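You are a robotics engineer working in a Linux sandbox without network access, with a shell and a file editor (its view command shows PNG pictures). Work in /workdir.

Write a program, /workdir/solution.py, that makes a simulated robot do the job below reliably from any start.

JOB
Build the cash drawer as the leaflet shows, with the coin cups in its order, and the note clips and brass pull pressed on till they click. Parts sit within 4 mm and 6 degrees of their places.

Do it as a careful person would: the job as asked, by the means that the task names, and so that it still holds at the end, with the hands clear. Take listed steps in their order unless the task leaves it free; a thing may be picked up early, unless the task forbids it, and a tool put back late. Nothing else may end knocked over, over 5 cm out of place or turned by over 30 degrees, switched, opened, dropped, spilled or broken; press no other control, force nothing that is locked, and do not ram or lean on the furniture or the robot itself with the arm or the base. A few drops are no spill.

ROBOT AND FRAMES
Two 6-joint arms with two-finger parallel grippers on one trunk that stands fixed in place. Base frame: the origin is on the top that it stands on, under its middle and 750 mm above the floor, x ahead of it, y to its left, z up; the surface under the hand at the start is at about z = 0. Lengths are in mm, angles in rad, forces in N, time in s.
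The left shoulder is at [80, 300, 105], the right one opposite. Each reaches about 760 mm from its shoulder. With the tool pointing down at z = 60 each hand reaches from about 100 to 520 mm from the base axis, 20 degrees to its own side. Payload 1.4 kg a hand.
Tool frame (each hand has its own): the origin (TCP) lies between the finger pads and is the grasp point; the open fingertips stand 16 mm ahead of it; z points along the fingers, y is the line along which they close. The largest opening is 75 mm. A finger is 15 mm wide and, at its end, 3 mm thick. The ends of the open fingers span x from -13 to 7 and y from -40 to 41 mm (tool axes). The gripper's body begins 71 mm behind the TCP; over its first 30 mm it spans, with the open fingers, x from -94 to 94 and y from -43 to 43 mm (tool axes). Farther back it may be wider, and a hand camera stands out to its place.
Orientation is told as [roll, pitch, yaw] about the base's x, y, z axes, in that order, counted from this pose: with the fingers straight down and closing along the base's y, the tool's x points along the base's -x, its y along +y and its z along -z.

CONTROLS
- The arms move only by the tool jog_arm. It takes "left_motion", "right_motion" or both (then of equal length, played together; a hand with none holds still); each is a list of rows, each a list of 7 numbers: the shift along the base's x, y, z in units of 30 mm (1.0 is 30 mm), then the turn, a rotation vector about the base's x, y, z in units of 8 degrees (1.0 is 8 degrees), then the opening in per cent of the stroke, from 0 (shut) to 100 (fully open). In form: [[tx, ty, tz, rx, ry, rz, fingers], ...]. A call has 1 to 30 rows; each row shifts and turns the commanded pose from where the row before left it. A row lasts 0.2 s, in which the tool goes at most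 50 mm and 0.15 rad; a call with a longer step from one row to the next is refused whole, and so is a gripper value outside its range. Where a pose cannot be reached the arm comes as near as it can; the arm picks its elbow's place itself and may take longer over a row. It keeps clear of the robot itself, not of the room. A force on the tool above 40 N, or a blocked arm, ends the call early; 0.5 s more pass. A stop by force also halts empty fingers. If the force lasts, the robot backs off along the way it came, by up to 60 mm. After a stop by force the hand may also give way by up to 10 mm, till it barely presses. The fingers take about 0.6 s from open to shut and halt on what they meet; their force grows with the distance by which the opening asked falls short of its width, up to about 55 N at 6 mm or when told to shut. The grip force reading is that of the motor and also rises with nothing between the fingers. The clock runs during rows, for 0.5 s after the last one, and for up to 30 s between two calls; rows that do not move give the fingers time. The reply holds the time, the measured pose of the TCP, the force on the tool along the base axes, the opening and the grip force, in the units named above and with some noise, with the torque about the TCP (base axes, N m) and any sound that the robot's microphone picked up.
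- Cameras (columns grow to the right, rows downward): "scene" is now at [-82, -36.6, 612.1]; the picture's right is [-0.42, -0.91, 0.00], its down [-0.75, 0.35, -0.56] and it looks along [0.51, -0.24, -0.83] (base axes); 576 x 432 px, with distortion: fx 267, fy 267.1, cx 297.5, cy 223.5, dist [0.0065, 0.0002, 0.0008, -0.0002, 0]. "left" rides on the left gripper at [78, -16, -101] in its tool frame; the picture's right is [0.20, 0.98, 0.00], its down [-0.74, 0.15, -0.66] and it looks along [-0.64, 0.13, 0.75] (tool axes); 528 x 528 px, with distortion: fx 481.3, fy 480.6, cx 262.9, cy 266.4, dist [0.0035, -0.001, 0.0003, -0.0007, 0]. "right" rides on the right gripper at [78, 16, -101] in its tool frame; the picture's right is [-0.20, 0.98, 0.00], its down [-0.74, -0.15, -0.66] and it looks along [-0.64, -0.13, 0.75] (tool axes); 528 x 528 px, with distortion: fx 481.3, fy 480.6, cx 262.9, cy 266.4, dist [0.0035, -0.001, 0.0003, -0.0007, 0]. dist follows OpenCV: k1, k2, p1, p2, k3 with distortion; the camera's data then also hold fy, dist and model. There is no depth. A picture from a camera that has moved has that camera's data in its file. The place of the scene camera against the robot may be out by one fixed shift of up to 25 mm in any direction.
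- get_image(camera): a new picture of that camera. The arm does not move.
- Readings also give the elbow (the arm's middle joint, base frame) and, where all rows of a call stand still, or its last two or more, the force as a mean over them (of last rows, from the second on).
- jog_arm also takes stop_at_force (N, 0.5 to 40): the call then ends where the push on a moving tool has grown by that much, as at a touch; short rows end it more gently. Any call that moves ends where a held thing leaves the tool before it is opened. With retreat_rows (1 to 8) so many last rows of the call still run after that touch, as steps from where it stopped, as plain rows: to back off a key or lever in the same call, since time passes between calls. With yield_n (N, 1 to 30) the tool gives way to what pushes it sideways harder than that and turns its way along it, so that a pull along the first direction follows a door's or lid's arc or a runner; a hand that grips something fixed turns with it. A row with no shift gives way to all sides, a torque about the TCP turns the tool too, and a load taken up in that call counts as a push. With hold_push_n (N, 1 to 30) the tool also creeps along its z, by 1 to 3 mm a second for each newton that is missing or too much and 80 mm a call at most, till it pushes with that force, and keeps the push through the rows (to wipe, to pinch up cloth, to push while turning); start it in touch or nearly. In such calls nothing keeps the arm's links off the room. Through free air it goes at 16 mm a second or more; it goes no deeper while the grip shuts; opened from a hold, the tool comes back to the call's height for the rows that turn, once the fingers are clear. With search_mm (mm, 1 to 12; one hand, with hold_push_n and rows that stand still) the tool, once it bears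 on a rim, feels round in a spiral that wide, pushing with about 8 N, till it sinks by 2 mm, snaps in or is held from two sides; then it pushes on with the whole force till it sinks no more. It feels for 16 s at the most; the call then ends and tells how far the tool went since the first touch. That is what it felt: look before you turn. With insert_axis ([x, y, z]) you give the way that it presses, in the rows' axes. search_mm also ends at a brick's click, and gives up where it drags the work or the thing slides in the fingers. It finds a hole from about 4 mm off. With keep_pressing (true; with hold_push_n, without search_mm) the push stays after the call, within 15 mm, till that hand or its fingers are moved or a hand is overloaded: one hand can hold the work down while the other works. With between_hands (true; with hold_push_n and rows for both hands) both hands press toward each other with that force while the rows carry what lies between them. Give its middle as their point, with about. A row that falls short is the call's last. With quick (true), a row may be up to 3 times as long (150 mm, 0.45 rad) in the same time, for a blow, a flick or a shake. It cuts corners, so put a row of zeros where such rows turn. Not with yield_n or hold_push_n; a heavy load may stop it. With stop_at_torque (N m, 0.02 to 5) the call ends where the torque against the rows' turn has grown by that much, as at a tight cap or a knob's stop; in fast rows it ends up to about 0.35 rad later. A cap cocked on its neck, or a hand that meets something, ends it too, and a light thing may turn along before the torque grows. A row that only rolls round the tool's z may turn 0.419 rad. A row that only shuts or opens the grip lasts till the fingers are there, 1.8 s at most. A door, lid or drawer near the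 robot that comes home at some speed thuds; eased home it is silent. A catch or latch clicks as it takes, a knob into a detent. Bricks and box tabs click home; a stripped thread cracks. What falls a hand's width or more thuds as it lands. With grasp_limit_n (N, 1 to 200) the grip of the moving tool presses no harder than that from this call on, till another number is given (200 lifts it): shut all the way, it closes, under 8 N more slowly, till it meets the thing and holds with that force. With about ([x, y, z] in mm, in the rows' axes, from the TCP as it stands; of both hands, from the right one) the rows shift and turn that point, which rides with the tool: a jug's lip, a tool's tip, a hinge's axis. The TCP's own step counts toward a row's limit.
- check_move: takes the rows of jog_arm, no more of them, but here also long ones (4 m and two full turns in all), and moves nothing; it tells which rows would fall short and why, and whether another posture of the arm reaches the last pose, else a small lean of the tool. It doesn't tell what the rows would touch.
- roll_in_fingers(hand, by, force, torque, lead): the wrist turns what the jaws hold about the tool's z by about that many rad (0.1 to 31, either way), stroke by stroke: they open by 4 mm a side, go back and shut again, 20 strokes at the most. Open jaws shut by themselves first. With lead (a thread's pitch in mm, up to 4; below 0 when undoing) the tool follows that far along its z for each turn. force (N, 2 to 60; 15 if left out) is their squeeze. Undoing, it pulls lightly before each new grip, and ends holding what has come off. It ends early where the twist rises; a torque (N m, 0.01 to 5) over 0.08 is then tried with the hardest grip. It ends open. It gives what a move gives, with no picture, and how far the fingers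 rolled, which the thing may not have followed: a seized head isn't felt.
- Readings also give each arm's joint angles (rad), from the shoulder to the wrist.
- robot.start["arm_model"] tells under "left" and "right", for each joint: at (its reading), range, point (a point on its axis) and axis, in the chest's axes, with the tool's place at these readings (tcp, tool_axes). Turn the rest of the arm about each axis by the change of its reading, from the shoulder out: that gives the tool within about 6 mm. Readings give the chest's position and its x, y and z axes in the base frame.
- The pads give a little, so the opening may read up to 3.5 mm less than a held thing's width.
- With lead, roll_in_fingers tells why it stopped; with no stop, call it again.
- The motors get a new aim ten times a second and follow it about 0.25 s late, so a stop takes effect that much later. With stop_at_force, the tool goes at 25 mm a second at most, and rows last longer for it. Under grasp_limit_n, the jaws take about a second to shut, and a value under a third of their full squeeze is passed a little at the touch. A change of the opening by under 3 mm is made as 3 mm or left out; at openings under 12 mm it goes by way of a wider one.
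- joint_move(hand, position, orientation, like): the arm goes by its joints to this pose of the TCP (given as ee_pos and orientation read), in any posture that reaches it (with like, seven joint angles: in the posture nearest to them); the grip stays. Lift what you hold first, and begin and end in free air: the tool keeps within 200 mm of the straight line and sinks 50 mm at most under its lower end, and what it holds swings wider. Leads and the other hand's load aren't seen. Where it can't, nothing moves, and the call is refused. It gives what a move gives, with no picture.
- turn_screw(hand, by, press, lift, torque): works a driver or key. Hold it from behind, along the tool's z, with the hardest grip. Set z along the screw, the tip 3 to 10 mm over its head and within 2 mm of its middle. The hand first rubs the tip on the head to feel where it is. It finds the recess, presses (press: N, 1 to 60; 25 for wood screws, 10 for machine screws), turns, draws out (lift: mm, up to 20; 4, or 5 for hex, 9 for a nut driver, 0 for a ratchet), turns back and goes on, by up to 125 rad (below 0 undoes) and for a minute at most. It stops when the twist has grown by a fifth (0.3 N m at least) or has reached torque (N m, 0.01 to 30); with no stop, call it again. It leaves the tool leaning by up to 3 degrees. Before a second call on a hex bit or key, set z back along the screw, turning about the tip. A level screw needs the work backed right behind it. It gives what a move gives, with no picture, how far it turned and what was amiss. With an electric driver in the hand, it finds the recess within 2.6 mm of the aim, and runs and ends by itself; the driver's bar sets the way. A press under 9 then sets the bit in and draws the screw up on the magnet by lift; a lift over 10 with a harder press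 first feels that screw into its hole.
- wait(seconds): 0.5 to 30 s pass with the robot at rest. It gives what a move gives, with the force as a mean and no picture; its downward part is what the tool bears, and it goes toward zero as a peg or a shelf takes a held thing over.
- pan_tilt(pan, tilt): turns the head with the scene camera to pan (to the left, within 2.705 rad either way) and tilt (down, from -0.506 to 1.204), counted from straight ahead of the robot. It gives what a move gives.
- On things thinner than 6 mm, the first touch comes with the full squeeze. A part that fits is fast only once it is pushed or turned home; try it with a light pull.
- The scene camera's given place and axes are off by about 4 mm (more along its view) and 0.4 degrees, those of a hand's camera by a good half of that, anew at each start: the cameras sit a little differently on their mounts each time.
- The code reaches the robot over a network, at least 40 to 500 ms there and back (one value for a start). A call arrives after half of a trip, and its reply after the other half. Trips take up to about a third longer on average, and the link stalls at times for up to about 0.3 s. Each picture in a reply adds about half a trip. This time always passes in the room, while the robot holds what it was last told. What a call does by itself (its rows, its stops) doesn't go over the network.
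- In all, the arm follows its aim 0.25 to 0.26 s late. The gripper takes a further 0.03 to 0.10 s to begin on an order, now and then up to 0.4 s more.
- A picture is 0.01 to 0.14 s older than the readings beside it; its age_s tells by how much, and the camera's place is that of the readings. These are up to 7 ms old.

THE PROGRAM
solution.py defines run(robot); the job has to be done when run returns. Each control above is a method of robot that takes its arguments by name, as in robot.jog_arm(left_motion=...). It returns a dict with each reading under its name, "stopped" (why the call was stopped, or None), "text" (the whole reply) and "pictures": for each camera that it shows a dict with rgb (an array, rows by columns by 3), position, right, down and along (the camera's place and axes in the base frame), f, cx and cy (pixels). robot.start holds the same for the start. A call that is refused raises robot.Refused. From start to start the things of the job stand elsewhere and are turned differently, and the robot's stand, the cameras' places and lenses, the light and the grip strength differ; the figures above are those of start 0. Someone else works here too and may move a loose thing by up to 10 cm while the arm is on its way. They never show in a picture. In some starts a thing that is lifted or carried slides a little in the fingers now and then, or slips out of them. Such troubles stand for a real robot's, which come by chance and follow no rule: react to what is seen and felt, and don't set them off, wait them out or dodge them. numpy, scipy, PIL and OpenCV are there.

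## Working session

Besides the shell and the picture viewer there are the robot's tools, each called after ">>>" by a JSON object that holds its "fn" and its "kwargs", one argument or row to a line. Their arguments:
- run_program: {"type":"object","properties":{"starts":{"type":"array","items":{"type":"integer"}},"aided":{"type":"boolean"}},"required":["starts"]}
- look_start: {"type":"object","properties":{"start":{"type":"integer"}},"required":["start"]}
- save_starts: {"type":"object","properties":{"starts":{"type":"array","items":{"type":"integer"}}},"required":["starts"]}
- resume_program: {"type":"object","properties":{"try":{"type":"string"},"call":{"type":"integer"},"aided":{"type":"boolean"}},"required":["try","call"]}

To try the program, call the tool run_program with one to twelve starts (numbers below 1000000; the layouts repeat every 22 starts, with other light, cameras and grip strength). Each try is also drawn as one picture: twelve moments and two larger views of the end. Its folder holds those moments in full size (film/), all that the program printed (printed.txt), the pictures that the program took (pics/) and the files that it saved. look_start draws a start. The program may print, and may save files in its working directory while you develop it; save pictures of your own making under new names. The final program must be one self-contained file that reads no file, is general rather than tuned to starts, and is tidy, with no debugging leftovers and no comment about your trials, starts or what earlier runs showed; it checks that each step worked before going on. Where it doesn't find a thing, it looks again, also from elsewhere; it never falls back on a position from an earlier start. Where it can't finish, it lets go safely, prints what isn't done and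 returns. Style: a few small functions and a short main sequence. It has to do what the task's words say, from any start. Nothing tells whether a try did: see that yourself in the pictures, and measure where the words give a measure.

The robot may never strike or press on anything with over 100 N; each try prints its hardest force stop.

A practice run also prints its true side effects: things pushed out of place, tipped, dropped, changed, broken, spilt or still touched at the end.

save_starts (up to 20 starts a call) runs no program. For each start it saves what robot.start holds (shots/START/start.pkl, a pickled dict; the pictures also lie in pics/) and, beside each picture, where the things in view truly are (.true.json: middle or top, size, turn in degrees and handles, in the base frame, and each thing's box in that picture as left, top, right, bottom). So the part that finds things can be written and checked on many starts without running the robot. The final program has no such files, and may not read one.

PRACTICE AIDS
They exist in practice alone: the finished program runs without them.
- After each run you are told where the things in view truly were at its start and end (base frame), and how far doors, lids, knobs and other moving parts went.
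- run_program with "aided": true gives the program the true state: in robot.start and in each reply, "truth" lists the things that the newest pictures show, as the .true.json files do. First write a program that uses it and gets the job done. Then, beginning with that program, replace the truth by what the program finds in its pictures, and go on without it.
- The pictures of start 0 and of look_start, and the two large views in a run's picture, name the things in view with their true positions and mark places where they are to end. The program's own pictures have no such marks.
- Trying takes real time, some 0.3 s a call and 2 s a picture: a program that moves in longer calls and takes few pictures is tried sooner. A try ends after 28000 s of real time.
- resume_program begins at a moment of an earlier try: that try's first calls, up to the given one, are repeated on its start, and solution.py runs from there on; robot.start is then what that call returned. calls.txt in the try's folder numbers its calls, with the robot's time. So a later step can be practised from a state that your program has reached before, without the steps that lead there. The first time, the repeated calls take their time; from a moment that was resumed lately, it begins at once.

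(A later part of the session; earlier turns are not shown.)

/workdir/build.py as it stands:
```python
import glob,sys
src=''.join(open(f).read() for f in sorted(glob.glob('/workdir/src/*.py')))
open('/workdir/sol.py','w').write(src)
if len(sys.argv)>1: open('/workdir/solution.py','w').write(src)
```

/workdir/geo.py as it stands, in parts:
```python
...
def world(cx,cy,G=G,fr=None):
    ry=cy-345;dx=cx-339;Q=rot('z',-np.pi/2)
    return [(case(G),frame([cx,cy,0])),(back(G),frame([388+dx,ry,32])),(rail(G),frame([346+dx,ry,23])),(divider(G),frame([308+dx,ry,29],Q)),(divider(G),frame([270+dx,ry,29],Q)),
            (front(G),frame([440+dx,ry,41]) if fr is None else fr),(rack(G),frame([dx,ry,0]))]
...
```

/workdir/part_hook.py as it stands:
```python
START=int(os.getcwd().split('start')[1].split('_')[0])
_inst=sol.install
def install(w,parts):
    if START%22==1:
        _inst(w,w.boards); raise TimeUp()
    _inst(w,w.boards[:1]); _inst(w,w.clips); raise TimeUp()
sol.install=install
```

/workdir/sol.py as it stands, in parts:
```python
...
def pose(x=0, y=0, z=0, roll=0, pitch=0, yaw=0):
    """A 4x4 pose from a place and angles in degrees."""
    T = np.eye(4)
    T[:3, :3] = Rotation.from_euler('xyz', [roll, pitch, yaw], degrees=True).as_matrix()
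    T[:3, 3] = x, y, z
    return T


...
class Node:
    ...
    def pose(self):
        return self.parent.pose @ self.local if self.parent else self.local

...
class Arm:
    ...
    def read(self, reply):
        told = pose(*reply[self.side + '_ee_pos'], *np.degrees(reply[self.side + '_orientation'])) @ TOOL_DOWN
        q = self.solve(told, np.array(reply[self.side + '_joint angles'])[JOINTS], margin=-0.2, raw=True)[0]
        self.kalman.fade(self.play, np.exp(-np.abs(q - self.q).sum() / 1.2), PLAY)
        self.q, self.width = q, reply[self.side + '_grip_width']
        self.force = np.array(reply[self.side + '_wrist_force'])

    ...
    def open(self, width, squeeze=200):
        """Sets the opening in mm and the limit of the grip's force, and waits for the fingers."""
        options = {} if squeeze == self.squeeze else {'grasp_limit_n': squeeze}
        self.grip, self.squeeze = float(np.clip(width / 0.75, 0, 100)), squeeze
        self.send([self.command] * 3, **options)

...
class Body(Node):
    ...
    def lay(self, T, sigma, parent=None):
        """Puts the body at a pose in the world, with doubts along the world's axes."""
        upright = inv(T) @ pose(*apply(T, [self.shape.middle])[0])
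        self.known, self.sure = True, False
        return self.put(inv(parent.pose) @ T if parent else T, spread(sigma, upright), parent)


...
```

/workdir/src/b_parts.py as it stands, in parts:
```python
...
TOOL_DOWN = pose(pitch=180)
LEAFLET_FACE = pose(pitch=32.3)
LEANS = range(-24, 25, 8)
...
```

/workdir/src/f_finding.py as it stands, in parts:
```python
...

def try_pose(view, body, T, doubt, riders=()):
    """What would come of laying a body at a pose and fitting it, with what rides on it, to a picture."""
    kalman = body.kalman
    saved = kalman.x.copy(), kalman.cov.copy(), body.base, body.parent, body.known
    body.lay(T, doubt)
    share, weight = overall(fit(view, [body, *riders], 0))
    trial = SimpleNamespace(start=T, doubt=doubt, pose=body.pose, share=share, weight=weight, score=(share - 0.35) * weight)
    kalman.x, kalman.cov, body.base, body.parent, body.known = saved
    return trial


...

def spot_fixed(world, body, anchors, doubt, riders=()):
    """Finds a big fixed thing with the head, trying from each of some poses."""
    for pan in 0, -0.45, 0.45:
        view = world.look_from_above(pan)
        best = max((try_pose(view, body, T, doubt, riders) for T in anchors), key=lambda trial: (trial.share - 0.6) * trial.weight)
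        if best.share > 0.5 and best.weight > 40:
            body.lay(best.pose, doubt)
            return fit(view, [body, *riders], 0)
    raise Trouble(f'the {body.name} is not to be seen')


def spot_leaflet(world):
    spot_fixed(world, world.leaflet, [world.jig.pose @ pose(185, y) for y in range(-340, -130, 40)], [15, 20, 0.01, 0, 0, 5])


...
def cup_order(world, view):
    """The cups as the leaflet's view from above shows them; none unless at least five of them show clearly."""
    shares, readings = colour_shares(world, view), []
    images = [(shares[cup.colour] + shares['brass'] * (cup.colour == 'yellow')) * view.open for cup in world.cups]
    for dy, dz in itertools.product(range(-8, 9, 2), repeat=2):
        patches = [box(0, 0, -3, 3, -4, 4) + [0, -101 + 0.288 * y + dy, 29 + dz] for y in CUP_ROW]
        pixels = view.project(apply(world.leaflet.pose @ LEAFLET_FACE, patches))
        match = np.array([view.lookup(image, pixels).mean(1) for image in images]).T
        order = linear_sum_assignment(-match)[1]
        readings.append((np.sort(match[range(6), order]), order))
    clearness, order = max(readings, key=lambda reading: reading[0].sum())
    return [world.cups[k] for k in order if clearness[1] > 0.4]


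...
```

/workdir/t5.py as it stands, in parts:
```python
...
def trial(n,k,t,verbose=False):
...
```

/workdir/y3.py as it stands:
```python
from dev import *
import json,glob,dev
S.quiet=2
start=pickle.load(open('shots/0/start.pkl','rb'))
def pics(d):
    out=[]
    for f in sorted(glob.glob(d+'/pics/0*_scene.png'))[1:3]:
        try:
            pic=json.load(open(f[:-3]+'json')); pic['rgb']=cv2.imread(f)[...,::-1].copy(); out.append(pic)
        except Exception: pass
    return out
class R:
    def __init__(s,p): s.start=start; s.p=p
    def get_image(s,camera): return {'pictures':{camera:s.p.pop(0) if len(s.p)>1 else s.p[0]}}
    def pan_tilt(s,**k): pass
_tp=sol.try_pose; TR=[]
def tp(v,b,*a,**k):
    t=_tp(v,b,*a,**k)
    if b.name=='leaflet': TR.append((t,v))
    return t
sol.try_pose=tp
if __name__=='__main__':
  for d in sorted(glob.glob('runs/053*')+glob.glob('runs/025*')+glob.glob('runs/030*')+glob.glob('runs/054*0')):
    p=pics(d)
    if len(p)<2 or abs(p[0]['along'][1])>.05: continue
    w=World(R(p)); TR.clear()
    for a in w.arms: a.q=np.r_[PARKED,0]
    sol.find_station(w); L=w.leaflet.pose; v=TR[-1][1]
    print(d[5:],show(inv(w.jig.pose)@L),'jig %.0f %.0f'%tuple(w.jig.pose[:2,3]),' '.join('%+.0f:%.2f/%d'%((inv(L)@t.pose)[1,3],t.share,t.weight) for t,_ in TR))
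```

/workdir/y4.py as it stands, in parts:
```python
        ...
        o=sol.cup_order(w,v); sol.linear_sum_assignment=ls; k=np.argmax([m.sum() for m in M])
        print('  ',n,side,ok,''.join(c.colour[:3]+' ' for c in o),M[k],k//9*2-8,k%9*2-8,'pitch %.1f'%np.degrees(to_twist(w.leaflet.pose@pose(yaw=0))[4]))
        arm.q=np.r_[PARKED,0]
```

```bash
cd /workdir; sed -i 's/range(-8, 9, 2), repeat=2/range(-4, 5, 2), repeat=2/; s/none unless at least five of them show clearly/none unless all of them show clearly/; s/if clearness\[1\] > 0.4\]/if clearness.min() > 0.35]/; s/readings.append((np.sort(match\[range(6), order\]), order))/readings.append((match[range(6), order], order))/; s/-101 + 0.288/-101.5 + 0.288/' src/f_finding.py; sed -i 's/LEAFLET_FACE = pose(pitch=32.3)/LEAFLET_FACE = pose(pitch=30)/' src/b_parts.py; python build.py; python y3.py | cut -c1-160; sed -i 's|k//9\*2-8,k%9\*2-8|k//5*2-4,k%5*2-4|' y4.py; python y4.py | grep -E "whi|bla|^053"
```

```text
053_start220 (176.2 -205.8 -0.0 | 0.00 0.00 -5.38) jig 346 -207 -121:0.75/79 -29:0.80/93 -18:0.80/93 -7:0.80/93 +4:0.80/94 +15:0.80/94
053_start223 (182.4 -243.4 0.0 | 0.00 0.00 0.93) jig 338 -21 -105:0.73/94 -12:0.79/110 -1:0.79/110 +10:0.78/109 +21:0.79/110 +100:0.72/113
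053_start224 (187.1 -208.0 -0.0 | 0.00 0.00 -2.10) jig 340 -19 -114:0.72/95 -103:0.73/95 -10:0.78/112 +1:0.78/112 +12:0.78/112 +23:0.78/112
053_start225 (174.5 -254.8 0.0 | 0.00 0.00 4.19) jig 349 -205 -30:0.79/84 -19:0.79/85 -8:0.79/86 +3:0.79/87 +14:0.80/85 +107:0.68/102
053_start227 (196.9 -252.4 -0.0 | 0.00 0.00 -1.58) jig 338 84 -94:0.71/133 -9:0.80/131 +2:0.80/131 +13:0.79/131 +24:0.79/131 +127:0.59/136
053_start230 (164.8 -212.0 -0.0 | 0.00 0.00 0.62) jig 334 -174 -104:0.70/99 -17:0.80/133 -6:0.81/132 +4:0.80/131 +15:0.80/132 +26:0.80/132
053_start232 (159.2 -246.9 0.0 | 0.00 0.00 1.56) jig 342 -277 -19:0.77/105 -8:0.77/102 +3:0.76/101 +14:0.76/99 +24:0.76/99 +108:0.65/98
053_start233 (176.1 -269.5 0.0 | 0.00 0.00 3.30) jig 337 -268 -18:0.78/103 -7:0.78/103 +4:0.78/103 +15:0.78/103 +26:0.78/104 +120:0.62/97
053_start236 (198.2 -281.6 -0.0 | 0.00 0.00 2.89) jig 342 -111 -16:0.80/84 -4:0.81/83 +7:0.80/85 +18:0.81/84 +113:0.66/101 +126:0.66/99
053_start237 (175.6 -266.9 -0.0 | 0.00 0.00 -0.02) jig 346 -161 -23:0.80/98 -12:0.80/99 -1:0.80/99 +10:0.80/99 +103:0.68/100 +114:0.68/101
053_start238 (183.7 -280.0 -0.0 | 0.00 0.00 4.15) jig 341 -215 -19:0.80/115 -8:0.80/116 +3:0.80/117 +14:0.80/114 +98:0.66/118 +109:0.67/118
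054_start220 (175.7 -206.3 -0.0 | 0.00 0.00 -5.38) jig 345 -219 -109:0.75/78 -17:0.81/94 -6:0.80/93 +5:0.81/94 +16:0.80/94 +27:0.80/93
054_start90 (169.3 -247.2 -0.0 | 0.00 0.00 2.26) jig 296 -160 -109:0.69/104 -20:0.79/120 -9:0.79/119 +2:0.79/122 +13:0.79/123 +104:0.65/135
053_start220 (176.2 -205.8 -0.0 | 0.00 0.00 -5.38) jig 346 -207
   353 right True whi yel red gre blu bla  [0.76 0.98 1.   0.98 0.99 0.88] 0 0 pitch -0.8
   355 right True whi yel red gre blu bla  [0.86 1.   1.   0.99 1.   0.93] 0 0 pitch -1.7
   361 right True whi yel red gre blu bla  [0.9  1.   1.   0.99 1.   0.84] 0 2 pitch -0.9
053_start223 (182.4 -243.4 0.0 | 0.00 0.00 0.93) jig 338 -21
   393 right True whi yel red gre blu bla  [0.94 1.   1.   1.   1.   0.93] 0 0 pitch -2.0
053_start224 (187.1 -208.0 -0.0 | 0.00 0.00 -2.10) jig 340 -19
   416 right True whi yel red gre blu bla  [0.94 1.   1.   0.99 0.99 0.46] -2 0 pitch 0.7
053_start225 (174.5 -254.8 0.0 | 0.00 0.00 4.19) jig 349 -205
   347 right True whi yel red gre blu bla  [0.95 0.98 1.   1.   1.   0.68] -2 0 pitch -1.1
053_start227 (196.9 -252.4 -0.0 | 0.00 0.00 -1.58) jig 338 84
   428 right True whi yel red gre blu bla  [0.88 0.92 0.99 1.   1.   0.94] 2 2 pitch -1.8
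053_start230 (164.8 -212.0 -0.0 | 0.00 0.00 0.62) jig 334 -174
   411 right True whi yel red gre blu bla  [0.92 0.99 1.   1.   1.   0.68] -2 0 pitch -1.0
053_start232 (159.2 -246.9 0.0 | 0.00 0.00 1.56) jig 342 -277
   392 right True whi yel red gre blu bla  [0.87 0.95 0.99 0.99 0.99 0.83] 2 0 pitch 0.4
053_start233 (176.1 -269.5 0.0 | 0.00 0.00 3.30) jig 337 -268
   405 right True whi yel red gre blu bla  [0.9  1.   1.   0.99 1.   0.63] 0 0 pitch 2.5
053_start236 (198.2 -281.6 -0.0 | 0.00 0.00 2.89) jig 342 -111
   363 right True whi yel red gre blu bla  [0.92 1.   1.   0.99 1.   0.63] -2 0 pitch 0.2
053_start237 (175.6 -266.9 -0.0 | 0.00 0.00 -0.02) jig 346 -161
   361 right True whi yel red gre blu bla  [0.93 0.99 1.   1.   1.   0.73] -2 0 pitch -0.9
053_start238 (183.7 -280.0 -0.0 | 0.00 0.00 4.15) jig 341 -215
   443 right True whi yel red gre blu bla  [0.92 1.   1.   1.   1.   0.78] 0 0 pitch 0.0
```

```bash
cd /workdir; python - <<'E'
f='src/f_finding.py'; s=open(f).read()
s=s.replace("def try_pose(view, body, T, doubt, riders=()):","def try_pose(view, body, T, doubt, riders=(), parent=None):")
s=s.replace("""    body.lay(T, doubt)
    share, weight = overall""","""    body.lay(T, doubt, parent)
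    share, weight = overall""")
s=s.replace("def spot_fixed(world, body, anchors, doubt, riders=()):","def spot_fixed(world, body, anchors, doubt, riders=(), parent=None):")
s=s.replace("""        best = max((try_pose(view, body, T, doubt, riders) for T in anchors), key=lambda trial: (trial.share - 0.6) * trial.weight)
""","""        trials = [try_pose(view, body, T, doubt, riders, parent) for T in anchors]
        best = max(trials, key=lambda trial: (trial.share - 0.6) * trial.weight)
""")
s=s.replace("body.lay(best.pose, doubt)\n","body.lay(best.pose, doubt, parent)\n")
s=s.replace("""    spot_fixed(world, world.leaflet, [world.jig.pose @ pose(185, y) for y in range(-340, -130, 40)], [15, 20, 0.01, 0, 0, 5])
""","""    anchors = [world.jig.pose @ pose(180, y) for y in range(-340, -130, 40)]
    spot_fixed(world, world.leaflet, anchors, [15, 20, 0.01, 0, 0, 5], parent=world.jig)
""")
open(f,'w').write(s)
E
python build.py; python y3.py | cut -c1-160; cat part_hook.py 2>/dev/null || ls old tmp/*.py *hook* 
```

```text
053_start220 (176.3 -205.9 -0.0 | 0.00 0.00 -5.36) jig 344 -213 -111:0.75/77 -0:0.80/93 -0:0.80/93 +0:0.80/93 +0:0.80/94 +96:0.70/101
053_start223 (182.4 -243.3 0.0 | 0.00 0.00 0.92) jig 337 -16 -112:0.73/95 -1:0.79/109 -0:0.78/110 +0:0.78/111 -0:0.79/110 +94:0.72/113
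053_start224 (187.0 -207.9 -0.0 | 0.00 0.00 -2.14) jig 341 -16 -113:0.73/97 -113:0.73/95 -0:0.78/112 -0:0.78/112 -0:0.78/112 -0:0.78/111
053_start225 (174.7 -254.8 0.0 | 0.00 0.00 4.18) jig 347 -211 -102:0.71/78 -0:0.79/85 -0:0.79/85 +0:0.79/85 +1:0.80/85 +113:0.68/102
053_start227 (197.0 -252.4 -0.0 | 0.00 0.00 -1.61) jig 340 87 -103:0.71/131 -0:0.80/131 -0:0.79/131 -0:0.79/131 +102:0.66/135 +119:0.58/135
053_start230 (164.7 -212.0 -0.0 | 0.00 0.00 0.63) jig 332 -167 -104:0.71/99 -105:0.70/99 -0:0.80/132 -0:0.80/131 +0:0.80/132 +99:0.70/148
053_start232 (158.7 -246.6 0.0 | 0.00 0.00 1.60) jig 338 -271 -108:0.73/81 -1:0.77/103 -0:0.77/101 -0:0.76/99 +0:0.76/99 +100:0.66/97
053_start233 (176.1 -269.6 0.0 | 0.00 0.00 3.33) jig 336 -265 -0:0.78/103 -0:0.78/103 +0:0.78/104 +0:0.78/104 +113:0.63/97 +113:0.63/99
053_start236 (198.0 -282.0 -0.0 | 0.00 0.00 3.09) jig 345 -109 +0:0.81/83 +0:0.81/84 +1:0.81/85 +1:0.81/86 +112:0.67/98 +118:0.66/100
053_start237 (175.6 -267.1 -0.0 | 0.00 0.00 0.03) jig 344 -165 -0:0.81/98 -0:0.80/99 +0:0.80/97 -0:0.80/100 +113:0.68/100 +114:0.68/102
053_start238 (183.7 -280.1 -0.0 | 0.00 0.00 4.17) jig 341 -216 -0:0.80/115 -0:0.80/116 -0:0.80/115 +0:0.80/115 +100:0.66/118 +118:0.63/123
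054_start220 (175.6 -206.1 -0.0 | 0.00 0.00 -5.40) jig 345 -213 -112:0.74/79 -111:0.73/80 -0:0.80/94 -0:0.80/95 -0:0.81/95 +99:0.72/100
054_start90 (169.3 -247.2 -0.0 | 0.00 0.00 2.27) jig 293 -164 -109:0.70/103 -1:0.79/119 -0:0.79/120 +0:0.79/122 +0:0.79/122 +109:0.65/135
hook.py
tmp/f1.py
wire_hook.py

old:
solution_053.py
src_030
src_035
src_038
src_041
src_045
src_047
src_051
src_053
src_1430
src_1600
t1.py
t2.py
t3.py
t4.py
t5.py
t6.py
t7.py
t8.py
t9.py
```

```bash
cd /workdir; mv hook.py tmp/hook_054.py; rm -f from.txt stop; cat solution.py; cp -r src old/src_055; df -h /workdir | tail -1; du -sh runs
```

```text
import sys; sys.path.insert(0,'/workdir')
from dev import main as run
/dev/vda        252G  6.7G   75G   9% /
5.1G	runs
```

>>> {"fn": "run_program", "kwargs": {
  "starts": [21,243,244,248,250,251,253,256,257,261,262]
}}

```text
start 21: the program ran to its end; ended at 2342 s after 874 calls; force stops 0; side effects: none; picture: runs/055_start21/film.png
truly, at the start (base frame, mm): notched cross rail middle [296.0, -210.0, 23.0], turned -90.0 degrees; drawer divider middle [220.0, -210.0, 29.0], turned -90.0 degrees; drawer divider middle [258.0, -210.0, 29.0], turned -90.0 degrees; grooved back board middle [338.0, -210.0, 32.0], turned -90.0 degrees; oak drawer front middle [390.0, -210.0, 41.0], turned -90.0 degrees; coin cup middle [231.0, 493.0, 27.0], turned -88.0 degrees; coin cup middle [62.0, 463.0, 27.0], turned 35.0 degrees; coin cup middle [271.0, 341.0, 27.0], turned -89.0 degrees; coin cup middle [169.0, 337.0, 27.0], turned 99.0 degrees; coin cup middle [232.0, 407.0, 27.0], turned -88.0 degrees; coin cup middle [50.0, 120.0, 27.0], turned 167.0 degrees; note clip middle [376.0, 500.0, 34.0], turned -90.0 degrees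; note clip middle [376.0, 450.0, 34.0], turned -90.0 degrees; note clip middle [376.0, 400.0, 34.0], turned -90.0 degrees; brass edge pull middle [359.0, 343.0, 23.0], turned -90.0 degrees; yellow lead middle [204.0, 590.0, 3.0]
truly, at the end (base frame, mm): notched cross rail middle [247.0, 136.0, 25.0], turned -90.0 degrees; drawer divider middle [283.0, 89.0, 31.0], turned -1.0 degrees; drawer divider middle [283.0, 181.0, 31.0], turned -1.0 degrees; grooved back board middle [382.0, 134.0, 34.0], turned -90.0 degrees; oak drawer front middle [176.0, 135.0, 42.0], turned -90.0 degrees; coin cup middle [215.0, 249.0, 35.0], turned -90.0 degrees; coin cup middle [214.0, 207.0, 35.0], turned -90.0 degrees; coin cup middle [215.0, 158.0, 35.0], turned -90.0 degrees; coin cup middle [216.0, 114.0, 35.0], turned -90.0 degrees; coin cup middle [214.0, 64.0, 35.0], turned -90.0 degrees; coin cup middle [215.0, 21.0, 35.0], turned -90.0 degrees; note clip middle [342.0, 134.0, 44.0], turned -90.0 degrees; note clip middle [342.0, 226.0, 44.0], turned -89.0 degrees; note clip middle [343.0, 42.0, 44.0], turned -89.0 degrees; brass edge pull middle [169.0, 135.0, 65.0], turned -90.0 degrees; yellow lead middle [204.0, 590.0, 3.0]
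The cash drawer is built.
END t=2341 calls=874 real=3040 cpu=429 mem=493

start 243: the program ran to its end; ended at 2313 s after 853 calls; force stops 0; side effects: none; picture: runs/055_start243/film.png
truly, at the start (base frame, mm): notched cross rail middle [346.0, -560.0, 23.0], turned -90.0 degrees; drawer divider middle [270.0, -560.0, 29.0], turned -90.0 degrees; drawer divider middle [308.0, -560.0, 29.0], turned -90.0 degrees; grooved back board middle [388.0, -560.0, 32.0], turned -90.0 degrees; oak drawer front middle [141.0, -439.0, 35.0], turned 95.0 degrees; coin cup middle [311.0, 138.0, 27.0], turned 168.0 degrees; coin cup middle [173.0, -68.0, 27.0], turned 92.0 degrees; coin cup middle [107.0, 131.0, 27.0], turned -140.0 degrees; coin cup middle [144.0, -199.0, 27.0], turned 61.0 degrees; coin cup middle [225.0, 77.0, 27.0], turned -93.0 degrees; coin cup middle [88.0, -64.0, 27.0], turned 94.0 degrees; note clip middle [426.0, 150.0, 34.0], turned -90.0 degrees; note clip middle [426.0, 100.0, 34.0], turned -90.0 degrees; note clip middle [330.0, -7.0, 13.0], turned 86.0 degrees; brass edge pull middle [238.0, 161.0, 9.0], turned 0.0 degrees; yellow plug middle [331.0, 280.0, 7.0], turned -90.0 degrees
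truly, at the end (base frame, mm): notched cross rail middle [296.0, -216.0, 25.0], turned -90.0 degrees; drawer divider middle [332.0, -261.0, 31.0], turned 1.0 degrees; drawer divider middle [332.0, -169.0, 31.0], turned 0.0 degrees; grooved back board middle [431.0, -214.0, 34.0], turned -90.0 degrees; oak drawer front middle [225.0, -215.0, 42.0], turned -90.0 degrees; coin cup middle [265.0, -101.0, 35.0], turned -90.0 degrees; coin cup middle [264.0, -143.0, 35.0], turned -90.0 degrees; coin cup middle [265.0, -193.0, 35.0], turned -90.0 degrees; coin cup middle [264.0, -238.0, 35.0], turned -90.0 degrees; coin cup middle [264.0, -287.0, 35.0], turned -90.0 degrees; coin cup middle [264.0, -329.0, 35.0], turned -90.0 degrees; note clip middle [392.0, -122.0, 44.0], turned -90.0 degrees; note clip middle [392.0, -214.0, 44.0], turned -90.0 degrees; note clip middle [392.0, -306.0, 44.0], turned -90.0 degrees; brass edge pull middle [218.0, -215.0, 65.0], turned -90.0 degrees; blue lead middle [238.0, 405.0, 3.0]
/workdir/sol.py:1348: UserWarning: Gimbal lock detected. Setting third angle to zero since it is not possible to uniquely determine all angles.
  trials = [trial for trial in weigh_poses(world, view, part, point, earlier) if trial.share > 0.52 and trial.weight > 12 and trial.score > 0]
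The cash drawer is built.
END t=2312 calls=853 real=3043 cpu=485 mem=589

start 244: the program ran to its end; ended at 2231 s after 878 calls; force stops 1, the hardest at 40 N; side effects: none; picture: runs/055_start244/film.png
truly, at the start (base frame, mm): notched cross rail middle [296.0, -510.0, 23.0], turned -90.0 degrees; drawer divider middle [220.0, -510.0, 29.0], turned -90.0 degrees; drawer divider middle [258.0, -510.0, 29.0], turned -90.0 degrees; grooved back board middle [338.0, -510.0, 32.0], turned -90.0 degrees; oak drawer front middle [390.0, -510.0, 41.0], turned -90.0 degrees; coin cup middle [114.0, 41.0, 27.0], turned 51.0 degrees; coin cup middle [181.0, 185.0, 27.0], turned 17.0 degrees; coin cup middle [-13.0, 106.0, 27.0], turned -19.0 degrees; coin cup middle [69.0, -122.0, 27.0], turned -69.0 degrees; coin cup middle [282.0, 151.0, 27.0], turned -31.0 degrees; coin cup middle [240.0, 68.0, 27.0], turned -87.0 degrees; note clip middle [376.0, 200.0, 34.0], turned -90.0 degrees; note clip middle [376.0, 150.0, 34.0], turned -90.0 degrees; note clip middle [349.0, 34.0, 13.0], turned 72.0 degrees; brass edge pull middle [287.0, 258.0, 9.0], turned 177.0 degrees; yellow plug middle [290.0, 330.0, 7.0], turned -93.0 degrees
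truly, at the end (base frame, mm): notched cross rail middle [247.0, -164.0, 25.0], turned -90.0 degrees; drawer divider middle [283.0, -211.0, 31.0], turned 0.0 degrees; drawer divider middle [283.0, -118.0, 31.0], turned -1.0 degrees; grooved back board middle [382.0, -165.0, 34.0], turned -90.0 degrees; oak drawer front middle [176.0, -165.0, 42.0], turned -90.0 degrees; coin cup middle [215.0, -51.0, 35.0], turned -90.0 degrees; coin cup middle [215.0, -92.0, 35.0], turned -90.0 degrees; coin cup middle [213.0, -142.0, 35.0], turned -90.0 degrees; coin cup middle [213.0, -187.0, 35.0], turned -90.0 degrees; coin cup middle [215.0, -236.0, 35.0], turned -90.0 degrees; coin cup middle [216.0, -279.0, 35.0], turned -90.0 degrees; note clip middle [343.0, -73.0, 44.0], turned -91.0 degrees; note clip middle [343.0, -165.0, 44.0], turned -90.0 degrees; note clip middle [343.0, -257.0, 44.0], turned -90.0 degrees; brass edge pull middle [169.0, -165.0, 65.0], turned -90.0 degrees; blue lead middle [188.0, 455.0, 3.0]
The cash drawer is built.
END t=2231 calls=878 real=2906 cpu=426 mem=262

start 248: the program ran to its end; ended at 1682 s after 797 calls; force stops 0; side effects: none; picture: runs/055_start248/film.png
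truly, at the start (base frame, mm): notched cross rail middle [346.0, -460.0, 23.0], turned -90.0 degrees; drawer divider middle [270.0, -460.0, 29.0], turned -90.0 degrees; drawer divider middle [308.0, -460.0, 29.0], turned -90.0 degrees; grooved back board middle [388.0, -460.0, 32.0], turned -90.0 degrees; oak drawer front middle [440.0, -460.0, 41.0], turned -90.0 degrees; coin cup middle [329.0, 237.0, 27.0], turned -95.0 degrees; coin cup middle [121.0, -117.0, 27.0], turned 5.0 degrees; coin cup middle [191.0, -136.0, 27.0], turned -175.0 degrees; coin cup middle [190.0, 246.0, 27.0], turned -63.0 degrees; coin cup middle [147.0, 73.0, 27.0], turned 141.0 degrees; coin cup middle [64.0, 143.0, 27.0], turned 180.0 degrees; note clip middle [239.0, 135.0, 13.0], turned -179.0 degrees; note clip middle [426.0, 200.0, 34.0], turned -90.0 degrees; note clip middle [426.0, 150.0, 34.0], turned -90.0 degrees; brass edge pull middle [409.0, 93.0, 23.0], turned -90.0 degrees; yellow plug middle [331.0, 300.0, 7.0], turned -90.0 degrees
truly, at the end (base frame, mm): notched cross rail middle [296.0, -116.0, 25.0], turned -90.0 degrees; drawer divider middle [332.0, -161.0, 31.0], turned 0.0 degrees; drawer divider middle [332.0, -69.0, 31.0], turned 0.0 degrees; grooved back board middle [431.0, -115.0, 34.0], turned -90.0 degrees; oak drawer front middle [225.0, -115.0, 42.0], turned -90.0 degrees; coin cup middle [264.0, -1.0, 35.0], turned -90.0 degrees; coin cup middle [264.0, -45.0, 35.0], turned -90.0 degrees; coin cup middle [264.0, -93.0, 35.0], turned -90.0 degrees; coin cup middle [264.0, -137.0, 35.0], turned -90.0 degrees; coin cup middle [265.0, -186.0, 35.0], turned -90.0 degrees; coin cup middle [265.0, -229.0, 35.0], turned -90.0 degrees; note clip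 middle [392.0, -207.0, 44.0], turned -91.0 degrees; note clip middle [392.0, -23.0, 44.0], turned -90.0 degrees; note clip middle [392.0, -116.0, 44.0], turned -90.0 degrees; brass edge pull middle [218.0, -115.0, 65.0], turned -90.0 degrees; blue lead middle [238.0, 505.0, 3.0]
The cash drawer is built.
END t=1682 calls=797 real=2405 cpu=347 mem=258

start 250: the program ran to its end; ended at 1683 s after 753 calls; force stops 0; side effects: none; picture: runs/055_start250/film.png
truly, at the start (base frame, mm): notched cross rail middle [346.0, -510.0, 23.0], turned -90.0 degrees; drawer divider middle [270.0, -510.0, 29.0], turned -90.0 degrees; drawer divider middle [308.0, -510.0, 29.0], turned -90.0 degrees; grooved back board middle [388.0, -510.0, 32.0], turned -90.0 degrees; oak drawer front middle [440.0, -510.0, 41.0], turned -90.0 degrees; coin cup middle [245.0, 202.0, 27.0], turned -26.0 degrees; coin cup middle [67.0, -90.0, 27.0], turned 28.0 degrees; coin cup middle [292.0, 47.0, 27.0], turned -84.0 degrees; coin cup middle [190.0, 51.0, 27.0], turned -116.0 degrees; coin cup middle [318.0, 121.0, 27.0], turned 10.0 degrees; coin cup middle [160.0, -40.0, 27.0], turned 150.0 degrees; note clip middle [135.0, 160.0, 13.0], turned 156.0 degrees; note clip middle [426.0, 150.0, 34.0], turned -90.0 degrees; note clip middle [426.0, 100.0, 34.0], turned -90.0 degrees; brass edge pull middle [409.0, 43.0, 23.0], turned -90.0 degrees; yellow plug middle [331.0, 330.0, 7.0], turned -90.0 degrees
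truly, at the end (base frame, mm): notched cross rail middle [296.0, -166.0, 25.0], turned -90.0 degrees; drawer divider middle [332.0, -212.0, 31.0], turned 0.0 degrees; drawer divider middle [332.0, -120.0, 31.0], turned 0.0 degrees; grooved back board middle [431.0, -165.0, 34.0], turned -90.0 degrees; oak drawer front middle [225.0, -165.0, 42.0], turned -90.0 degrees; coin cup middle [264.0, -51.0, 35.0], turned -90.0 degrees; coin cup middle [265.0, -96.0, 35.0], turned -90.0 degrees; coin cup middle [264.0, -144.0, 35.0], turned -90.0 degrees; coin cup middle [265.0, -188.0, 35.0], turned -90.0 degrees; coin cup middle [265.0, -237.0, 35.0], turned -90.0 degrees; coin cup middle [264.0, -279.0, 35.0], turned -90.0 degrees; note clip middle [392.0, -257.0, 44.0], turned -90.0 degrees; note clip middle [392.0, -74.0, 44.0], turned -90.0 degrees; note clip middle [392.0, -165.0, 44.0], turned -90.0 degrees; brass edge pull middle [218.0, -165.0, 65.0], turned -90.0 degrees; blue lead middle [238.0, 455.0, 3.0]
The cash drawer is built.
END t=1682 calls=753 real=2359 cpu=327 mem=259

start 251: the program ran to its end; ended at 1836 s after 796 calls; force stops 0; side effects: none; picture: runs/055_start251/film.png
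truly, at the start (base frame, mm): notched cross rail middle [346.0, -560.0, 23.0], turned -90.0 degrees; drawer divider middle [270.0, -560.0, 29.0], turned -90.0 degrees; drawer divider middle [308.0, -560.0, 29.0], turned -90.0 degrees; grooved back board middle [388.0, -560.0, 32.0], turned -90.0 degrees; oak drawer front middle [440.0, -560.0, 41.0], turned -90.0 degrees; coin cup middle [331.0, 141.0, 27.0], turned -34.0 degrees; coin cup middle [151.0, 82.0, 27.0], turned -2.0 degrees; coin cup middle [342.0, -7.0, 27.0], turned -2.0 degrees; coin cup middle [235.0, 136.0, 27.0], turned 40.0 degrees; coin cup middle [262.0, 53.0, 27.0], turned -103.0 degrees; coin cup middle [164.0, -207.0, 27.0], turned -122.0 degrees; note clip middle [426.0, 150.0, 34.0], turned -90.0 degrees; note clip middle [426.0, 100.0, 34.0], turned -90.0 degrees; note clip middle [426.0, 50.0, 34.0], turned -90.0 degrees; brass edge pull middle [167.0, -25.0, 9.0], turned -155.0 degrees; yellow plug middle [331.0, 280.0, 7.0], turned -90.0 degrees
truly, at the end (base frame, mm): notched cross rail middle [297.0, -216.0, 25.0], turned -90.0 degrees; drawer divider middle [333.0, -262.0, 31.0], turned 0.0 degrees; drawer divider middle [333.0, -170.0, 31.0], turned 0.0 degrees; grooved back board middle [432.0, -216.0, 34.0], turned -90.0 degrees; oak drawer front middle [226.0, -215.0, 42.0], turned -90.0 degrees; coin cup middle [264.0, -101.0, 35.0], turned -90.0 degrees; coin cup middle [266.0, -146.0, 35.0], turned -90.0 degrees; coin cup middle [265.0, -195.0, 35.0], turned -90.0 degrees; coin cup middle [264.0, -237.0, 35.0], turned -90.0 degrees; coin cup middle [265.0, -287.0, 35.0], turned -91.0 degrees; coin cup middle [264.0, -329.0, 35.0], turned -90.0 degrees; note clip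 middle [393.0, -124.0, 44.0], turned -91.0 degrees; note clip middle [392.0, -308.0, 44.0], turned -90.0 degrees; note clip middle [393.0, -216.0, 44.0], turned -90.0 degrees; brass edge pull middle [219.0, -215.0, 65.0], turned -90.0 degrees; blue lead middle [238.0, 405.0, 3.0]
The cash drawer is built.
END t=1836 calls=796 real=2582 cpu=375 mem=259

start 253: the program ran to its end; ended at 1744 s after 770 calls; force stops 0; side effects: none; picture: runs/055_start253/film.png
truly, at the start (base frame, mm): notched cross rail middle [346.0, -560.0, 23.0], turned -90.0 degrees; drawer divider middle [270.0, -560.0, 29.0], turned -90.0 degrees; drawer divider middle [308.0, -560.0, 29.0], turned -90.0 degrees; grooved back board middle [388.0, -560.0, 32.0], turned -90.0 degrees; oak drawer front middle [440.0, -560.0, 41.0], turned -90.0 degrees; coin cup middle [332.0, 127.0, 27.0], turned -116.0 degrees; coin cup middle [231.0, -8.0, 27.0], turned -26.0 degrees; coin cup middle [165.0, -136.0, 27.0], turned 60.0 degrees; coin cup middle [32.0, -95.0, 27.0], turned 46.0 degrees; coin cup middle [126.0, 3.0, 27.0], turned -119.0 degrees; coin cup middle [325.0, 7.0, 27.0], turned -107.0 degrees; note clip middle [442.0, 164.0, 33.0], turned -11.0 degrees; note clip middle [205.0, 108.0, 13.0], turned 151.0 degrees; note clip middle [426.0, 50.0, 34.0], turned -90.0 degrees; brass edge pull middle [409.0, -7.0, 23.0], turned -90.0 degrees; yellow plug middle [331.0, 280.0, 7.0], turned -90.0 degrees
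truly, at the end (base frame, mm): notched cross rail middle [296.0, -216.0, 25.0], turned -90.0 degrees; drawer divider middle [332.0, -261.0, 31.0], turned 0.0 degrees; drawer divider middle [332.0, -169.0, 31.0], turned 0.0 degrees; grooved back board middle [431.0, -215.0, 34.0], turned -90.0 degrees; oak drawer front middle [225.0, -215.0, 42.0], turned -90.0 degrees; coin cup middle [265.0, -101.0, 35.0], turned -90.0 degrees; coin cup middle [265.0, -145.0, 35.0], turned -90.0 degrees; coin cup middle [263.0, -193.0, 35.0], turned -90.0 degrees; coin cup middle [265.0, -238.0, 35.0], turned -90.0 degrees; coin cup middle [265.0, -287.0, 35.0], turned -90.0 degrees; coin cup middle [266.0, -329.0, 35.0], turned -90.0 degrees; note clip middle [392.0, -123.0, 44.0], turned -90.0 degrees; note clip middle [392.0, -307.0, 44.0], turned -90.0 degrees; note clip middle [392.0, -215.0, 44.0], turned -90.0 degrees; brass edge pull middle [218.0, -215.0, 65.0], turned -90.0 degrees; blue lead middle [238.0, 405.0, 3.0]
The cash drawer is built.
END t=1743 calls=770 real=2480 cpu=348 mem=260

start 256: the program ran to its end; ended at 1786 s after 827 calls; force stops 0; side effects: none; picture: runs/055_start256/film.png
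truly, at the start (base frame, mm): notched cross rail middle [346.0, -560.0, 23.0], turned -90.0 degrees; drawer divider middle [270.0, -560.0, 29.0], turned -90.0 degrees; drawer divider middle [308.0, -560.0, 29.0], turned -90.0 degrees; grooved back board middle [388.0, -560.0, 32.0], turned -90.0 degrees; oak drawer front middle [440.0, -560.0, 41.0], turned -90.0 degrees; coin cup middle [96.0, 94.0, 27.0], turned 99.0 degrees; coin cup middle [107.0, -14.0, 27.0], turned -43.0 degrees; coin cup middle [321.0, -9.0, 27.0], turned -89.0 degrees; coin cup middle [293.0, 146.0, 27.0], turned 99.0 degrees; coin cup middle [123.0, -176.0, 27.0], turned 33.0 degrees; coin cup middle [197.0, 16.0, 27.0], turned -78.0 degrees; note clip middle [426.0, 150.0, 34.0], turned -90.0 degrees; note clip middle [421.0, 30.0, 13.0], turned 23.0 degrees; note clip middle [303.0, 62.0, 13.0], turned 107.0 degrees; brass edge pull middle [363.0, 223.0, 14.0], turned 53.0 degrees; yellow plug middle [331.0, 280.0, 7.0], turned -90.0 degrees
truly, at the end (base frame, mm): notched cross rail middle [296.0, -216.0, 25.0], turned -90.0 degrees; drawer divider middle [332.0, -262.0, 31.0], turned 0.0 degrees; drawer divider middle [332.0, -170.0, 31.0], turned 0.0 degrees; grooved back board middle [431.0, -215.0, 34.0], turned -90.0 degrees; oak drawer front middle [225.0, -215.0, 42.0], turned -90.0 degrees; coin cup middle [263.0, -101.0, 35.0], turned -90.0 degrees; coin cup middle [264.0, -146.0, 35.0], turned -90.0 degrees; coin cup middle [264.0, -194.0, 35.0], turned -90.0 degrees; coin cup middle [263.0, -238.0, 35.0], turned -90.0 degrees; coin cup middle [263.0, -287.0, 35.0], turned -90.0 degrees; coin cup middle [265.0, -330.0, 35.0], turned -90.0 degrees; note clip middle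 [392.0, -123.0, 44.0], turned -90.0 degrees; note clip middle [392.0, -307.0, 44.0], turned -90.0 degrees; note clip middle [392.0, -215.0, 44.0], turned -90.0 degrees; brass edge pull middle [218.0, -215.0, 65.0], turned -90.0 degrees; blue lead middle [238.0, 405.0, 3.0]
The cash drawer is built.
END t=1786 calls=827 real=2515 cpu=384 mem=260

start 257: the program ran to its end; ended at 1509 s after 722 calls; force stops 0; side effects: none; picture: runs/055_start257/film.png
truly, at the start (base frame, mm): notched cross rail middle [346.0, -510.0, 23.0], turned -90.0 degrees; drawer divider middle [270.0, -510.0, 29.0], turned -90.0 degrees; drawer divider middle [308.0, -510.0, 29.0], turned -90.0 degrees; grooved back board middle [388.0, -510.0, 32.0], turned -90.0 degrees; oak drawer front middle [440.0, -510.0, 41.0], turned -90.0 degrees; coin cup middle [264.0, 196.0, 27.0], turned 6.0 degrees; coin cup middle [231.0, 87.0, 27.0], turned 50.0 degrees; coin cup middle [148.0, -251.0, 27.0], turned -73.0 degrees; coin cup middle [143.0, 49.0, 27.0], turned 108.0 degrees; coin cup middle [324.0, 113.0, 27.0], turned -66.0 degrees; coin cup middle [135.0, -87.0, 27.0], turned 2.0 degrees; note clip middle [426.0, 200.0, 34.0], turned -90.0 degrees; note clip middle [426.0, 150.0, 34.0], turned -90.0 degrees; note clip middle [426.0, 100.0, 34.0], turned -90.0 degrees; brass edge pull middle [409.0, 43.0, 23.0], turned -90.0 degrees; yellow plug middle [331.0, 330.0, 7.0], turned -90.0 degrees
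truly, at the end (base frame, mm): notched cross rail middle [296.0, -165.0, 25.0], turned -90.0 degrees; drawer divider middle [333.0, -211.0, 31.0], turned 0.0 degrees; drawer divider middle [332.0, -119.0, 31.0], turned 0.0 degrees; grooved back board middle [431.0, -165.0, 34.0], turned -90.0 degrees; oak drawer front middle [225.0, -166.0, 42.0], turned -90.0 degrees; coin cup middle [264.0, -51.0, 35.0], turned -90.0 degrees; coin cup middle [263.0, -94.0, 35.0], turned -89.0 degrees; coin cup middle [265.0, -145.0, 35.0], turned -90.0 degrees; coin cup middle [265.0, -187.0, 35.0], turned -90.0 degrees; coin cup middle [266.0, -235.0, 35.0], turned -90.0 degrees; coin cup middle [266.0, -280.0, 35.0], turned -90.0 degrees; note clip middle [391.0, -74.0, 44.0], turned -89.0 degrees; note clip middle [393.0, -258.0, 44.0], turned -90.0 degrees; note clip middle [392.0, -166.0, 44.0], turned -89.0 degrees; brass edge pull middle [218.0, -166.0, 65.0], turned -89.0 degrees; blue lead middle [238.0, 455.0, 3.0]
The cash drawer is built.
END t=1508 calls=722 real=2220 cpu=303 mem=259

start 261: the program ran to its end; ended at 1615 s after 759 calls; force stops 0; side effects: none; picture: runs/055_start261/film.png
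truly, at the start (base frame, mm): notched cross rail middle [346.0, -560.0, 23.0], turned -90.0 degrees; drawer divider middle [270.0, -560.0, 29.0], turned -90.0 degrees; drawer divider middle [308.0, -560.0, 29.0], turned -90.0 degrees; grooved back board middle [388.0, -560.0, 32.0], turned -90.0 degrees; oak drawer front middle [440.0, -560.0, 41.0], turned -90.0 degrees; coin cup middle [270.0, 148.0, 27.0], turned -109.0 degrees; coin cup middle [93.0, -65.0, 27.0], turned 140.0 degrees; coin cup middle [267.0, -15.0, 27.0], turned 25.0 degrees; coin cup middle [155.0, -232.0, 27.0], turned 103.0 degrees; coin cup middle [267.0, 58.0, 27.0], turned -96.0 degrees; coin cup middle [138.0, 27.0, 27.0], turned 154.0 degrees; note clip middle [426.0, 150.0, 34.0], turned -90.0 degrees; note clip middle [426.0, 100.0, 34.0], turned -90.0 degrees; note clip middle [426.0, 50.0, 34.0], turned -90.0 degrees; brass edge pull middle [409.0, -7.0, 23.0], turned -90.0 degrees; yellow plug middle [331.0, 280.0, 7.0], turned -90.0 degrees
truly, at the end (base frame, mm): notched cross rail middle [296.0, -215.0, 25.0], turned -90.0 degrees; drawer divider middle [332.0, -261.0, 31.0], turned 0.0 degrees; drawer divider middle [332.0, -169.0, 31.0], turned 0.0 degrees; grooved back board middle [431.0, -215.0, 34.0], turned -90.0 degrees; oak drawer front middle [225.0, -216.0, 42.0], turned -90.0 degrees; coin cup middle [264.0, -103.0, 35.0], turned -90.0 degrees; coin cup middle [264.0, -145.0, 35.0], turned -90.0 degrees; coin cup middle [264.0, -193.0, 35.0], turned -90.0 degrees; coin cup middle [265.0, -234.0, 35.0], turned -90.0 degrees; coin cup middle [265.0, -288.0, 35.0], turned -91.0 degrees; coin cup middle [265.0, -330.0, 35.0], turned -90.0 degrees; note clip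 middle [392.0, -307.0, 44.0], turned -90.0 degrees; note clip middle [392.0, -215.0, 44.0], turned -90.0 degrees; note clip middle [391.0, -123.0, 44.0], turned -90.0 degrees; brass edge pull middle [218.0, -216.0, 65.0], turned -90.0 degrees; blue lead middle [238.0, 405.0, 3.0]
The cash drawer is built.
END t=1615 calls=759 real=2315 cpu=320 mem=259

start 262: the program ran to its end; ended at 1620 s after 709 calls; force stops 0; side effects: none; picture: runs/055_start262/film.png
truly, at the start (base frame, mm): notched cross rail middle [346.0, -360.0, 23.0], turned -90.0 degrees; drawer divider middle [270.0, -360.0, 29.0], turned -90.0 degrees; drawer divider middle [308.0, -360.0, 29.0], turned -90.0 degrees; grooved back board middle [388.0, -360.0, 32.0], turned -90.0 degrees; oak drawer front middle [440.0, -360.0, 41.0], turned -90.0 degrees; coin cup middle [159.0, 271.0, 27.0], turned -76.0 degrees; coin cup middle [316.0, 295.0, 27.0], turned 174.0 degrees; coin cup middle [279.0, 209.0, 27.0], turned -106.0 degrees; coin cup middle [241.0, 291.0, 27.0], turned 0.0 degrees; coin cup middle [124.0, 97.0, 27.0], turned 180.0 degrees; coin cup middle [131.0, 10.0, 27.0], turned 49.0 degrees; note clip middle [426.0, 350.0, 34.0], turned -90.0 degrees; note clip middle [426.0, 300.0, 34.0], turned -90.0 degrees; note clip middle [426.0, 250.0, 34.0], turned -90.0 degrees; brass edge pull middle [409.0, 193.0, 23.0], turned -90.0 degrees; yellow plug middle [331.0, 400.0, 7.0], turned -90.0 degrees
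truly, at the end (base frame, mm): notched cross rail middle [296.0, -14.0, 25.0], turned -90.0 degrees; drawer divider middle [332.0, -60.0, 31.0], turned 0.0 degrees; drawer divider middle [332.0, 33.0, 31.0], turned 0.0 degrees; grooved back board middle [431.0, -13.0, 34.0], turned -90.0 degrees; oak drawer front middle [225.0, -14.0, 42.0], turned -90.0 degrees; coin cup middle [264.0, 99.0, 35.0], turned -90.0 degrees; coin cup middle [265.0, 57.0, 35.0], turned -90.0 degrees; coin cup middle [264.0, 9.0, 35.0], turned -90.0 degrees; coin cup middle [265.0, -33.0, 35.0], turned -90.0 degrees; coin cup middle [265.0, -87.0, 35.0], turned -90.0 degrees; coin cup middle [265.0, -128.0, 35.0], turned -90.0 degrees; note clip middle [392.0, -105.0, 44.0], turned -91.0 degrees; note clip middle [392.0, 79.0, 44.0], turned -90.0 degrees; note clip middle [392.0, -13.0, 44.0], turned -90.0 degrees; brass edge pull middle [218.0, -14.0, 65.0], turned -90.0 degrees; blue lead middle [238.0, 605.0, 3.0]
The cash drawer is built.
END t=1620 calls=709 real=2323 cpu=311 mem=259
```

```bash
cd /workdir; for d in runs/055_*; do echo "== $d: $(grep -c '^LEG' $d/log.txt) legs, $(grep -c '^PASSED' $d/log.txt) passes, $(grep -c 'peck' $d/log.txt) pecks; $(grep -h '^LEAFLET' $d/log.txt | tr -d "[]',")"; grep -nE "^(back board|cross rail|divider|oak front|[a-z]+ cup|note clip|brass pull):|HAS MOVED|FAILED|REFUSED|Traceback|NOT CONF" $d/log.txt | cut -c1-170; done; grep -h '^   \[' runs/055_*/log.txt | sed 's/^ *\[[0-9]*\] //; s/[0-9.-]\+/N/g' | cut -c1-140 | sort | uniq -c | sort -rn | head -20
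```

```text
== runs/055_start21: 18 legs, 0 passes, 4 pecks; LEAFLET white yellow red green blue black 470
276:divider: the hand does not get to it
== runs/055_start243: 19 legs, 1 passes, 0 pecks; LEAFLET white yellow red green blue black 363
32: NOT CONFIRMED oak front [49]
39: NOT CONFIRMED brass pull [53]
48: NOT CONFIRMED note clip [57]
710:green cup: the hand does not get to it
== runs/055_start244: 22 legs, 0 passes, 2 pecks; LEAFLET white yellow red green blue black 325
31: NOT CONFIRMED brass pull [49]
40: NOT CONFIRMED note clip [53]
733:FOLLOW FAILED from [0.86 0.3  1.86 0.77 1.78 0.88] to [0.86 0.27 1.79 0.87 1.78 0.88] at [0.86 0.28 1.82 0.8  1.8  0.87] cmd [0.86 0.28 1.82 0.8  1.8  0.87] (302.4 28
734:note clip: the left arm was stopped: stopped in row 5 (left hand): the force on the tool passed its limit at 40 N (the readings are from after the stop); the commande
936:note clip: it is not where it was
965:note clip: the fingers shut to 0.0 mm
== runs/055_start248: 17 legs, 1 passes, 2 pecks; LEAFLET white yellow red green blue black 348
36: NOT CONFIRMED note clip [53]
== runs/055_start250: 16 legs, 1 passes, 1 pecks; LEAFLET white yellow red green blue black 319
38: NOT CONFIRMED note clip [54]
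== runs/055_start251: 18 legs, 0 passes, 3 pecks; LEAFLET white yellow red green blue black 320
34: NOT CONFIRMED brass pull [48]
765:note clip: the hand does not get to it
== runs/055_start253: 17 legs, 1 passes, 2 pecks; LEAFLET white yellow red green blue black 325
38: NOT CONFIRMED note clip [53]
47: NOT CONFIRMED note clip [57]
670:green cup: the hand does not get to it
== runs/055_start256: 18 legs, 2 passes, 0 pecks; LEAFLET white yellow red green blue black 338
33: NOT CONFIRMED brass pull [50]
42: NOT CONFIRMED note clip [54]
53: NOT CONFIRMED note clip [60]
== runs/055_start257: 16 legs, 0 passes, 2 pecks; LEAFLET white yellow red green blue black 307
== runs/055_start261: 17 legs, 0 passes, 4 pecks; LEAFLET white yellow red green blue black 306
== runs/055_start262: 16 legs, 0 passes, 0 pecks; LEAFLET white yellow red green blue black 310
    184 stops so far: N, the hardest at N N
     40 heard: snap
      6 left hand out of reach, approached as far as the arm can: row N (row N: the arm would meet the robot's body; short by N mm and N rad)
      4 right hand out of reach, approached as far as the arm can: row N (row N: the arm would meet the robot's body; short by N mm and N rad)
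      4 heard: snap / stops so far: N, the hardest at N N
      1 stops so far: N, the hardest at N N / stopped in row N (left hand): the force on the tool passed its limit at N N (the readings are from aft
      1 right hand out of reach, approached as far as the arm can: row N (row N: the arm can't take that pose from this posture; short by N mm and N
```

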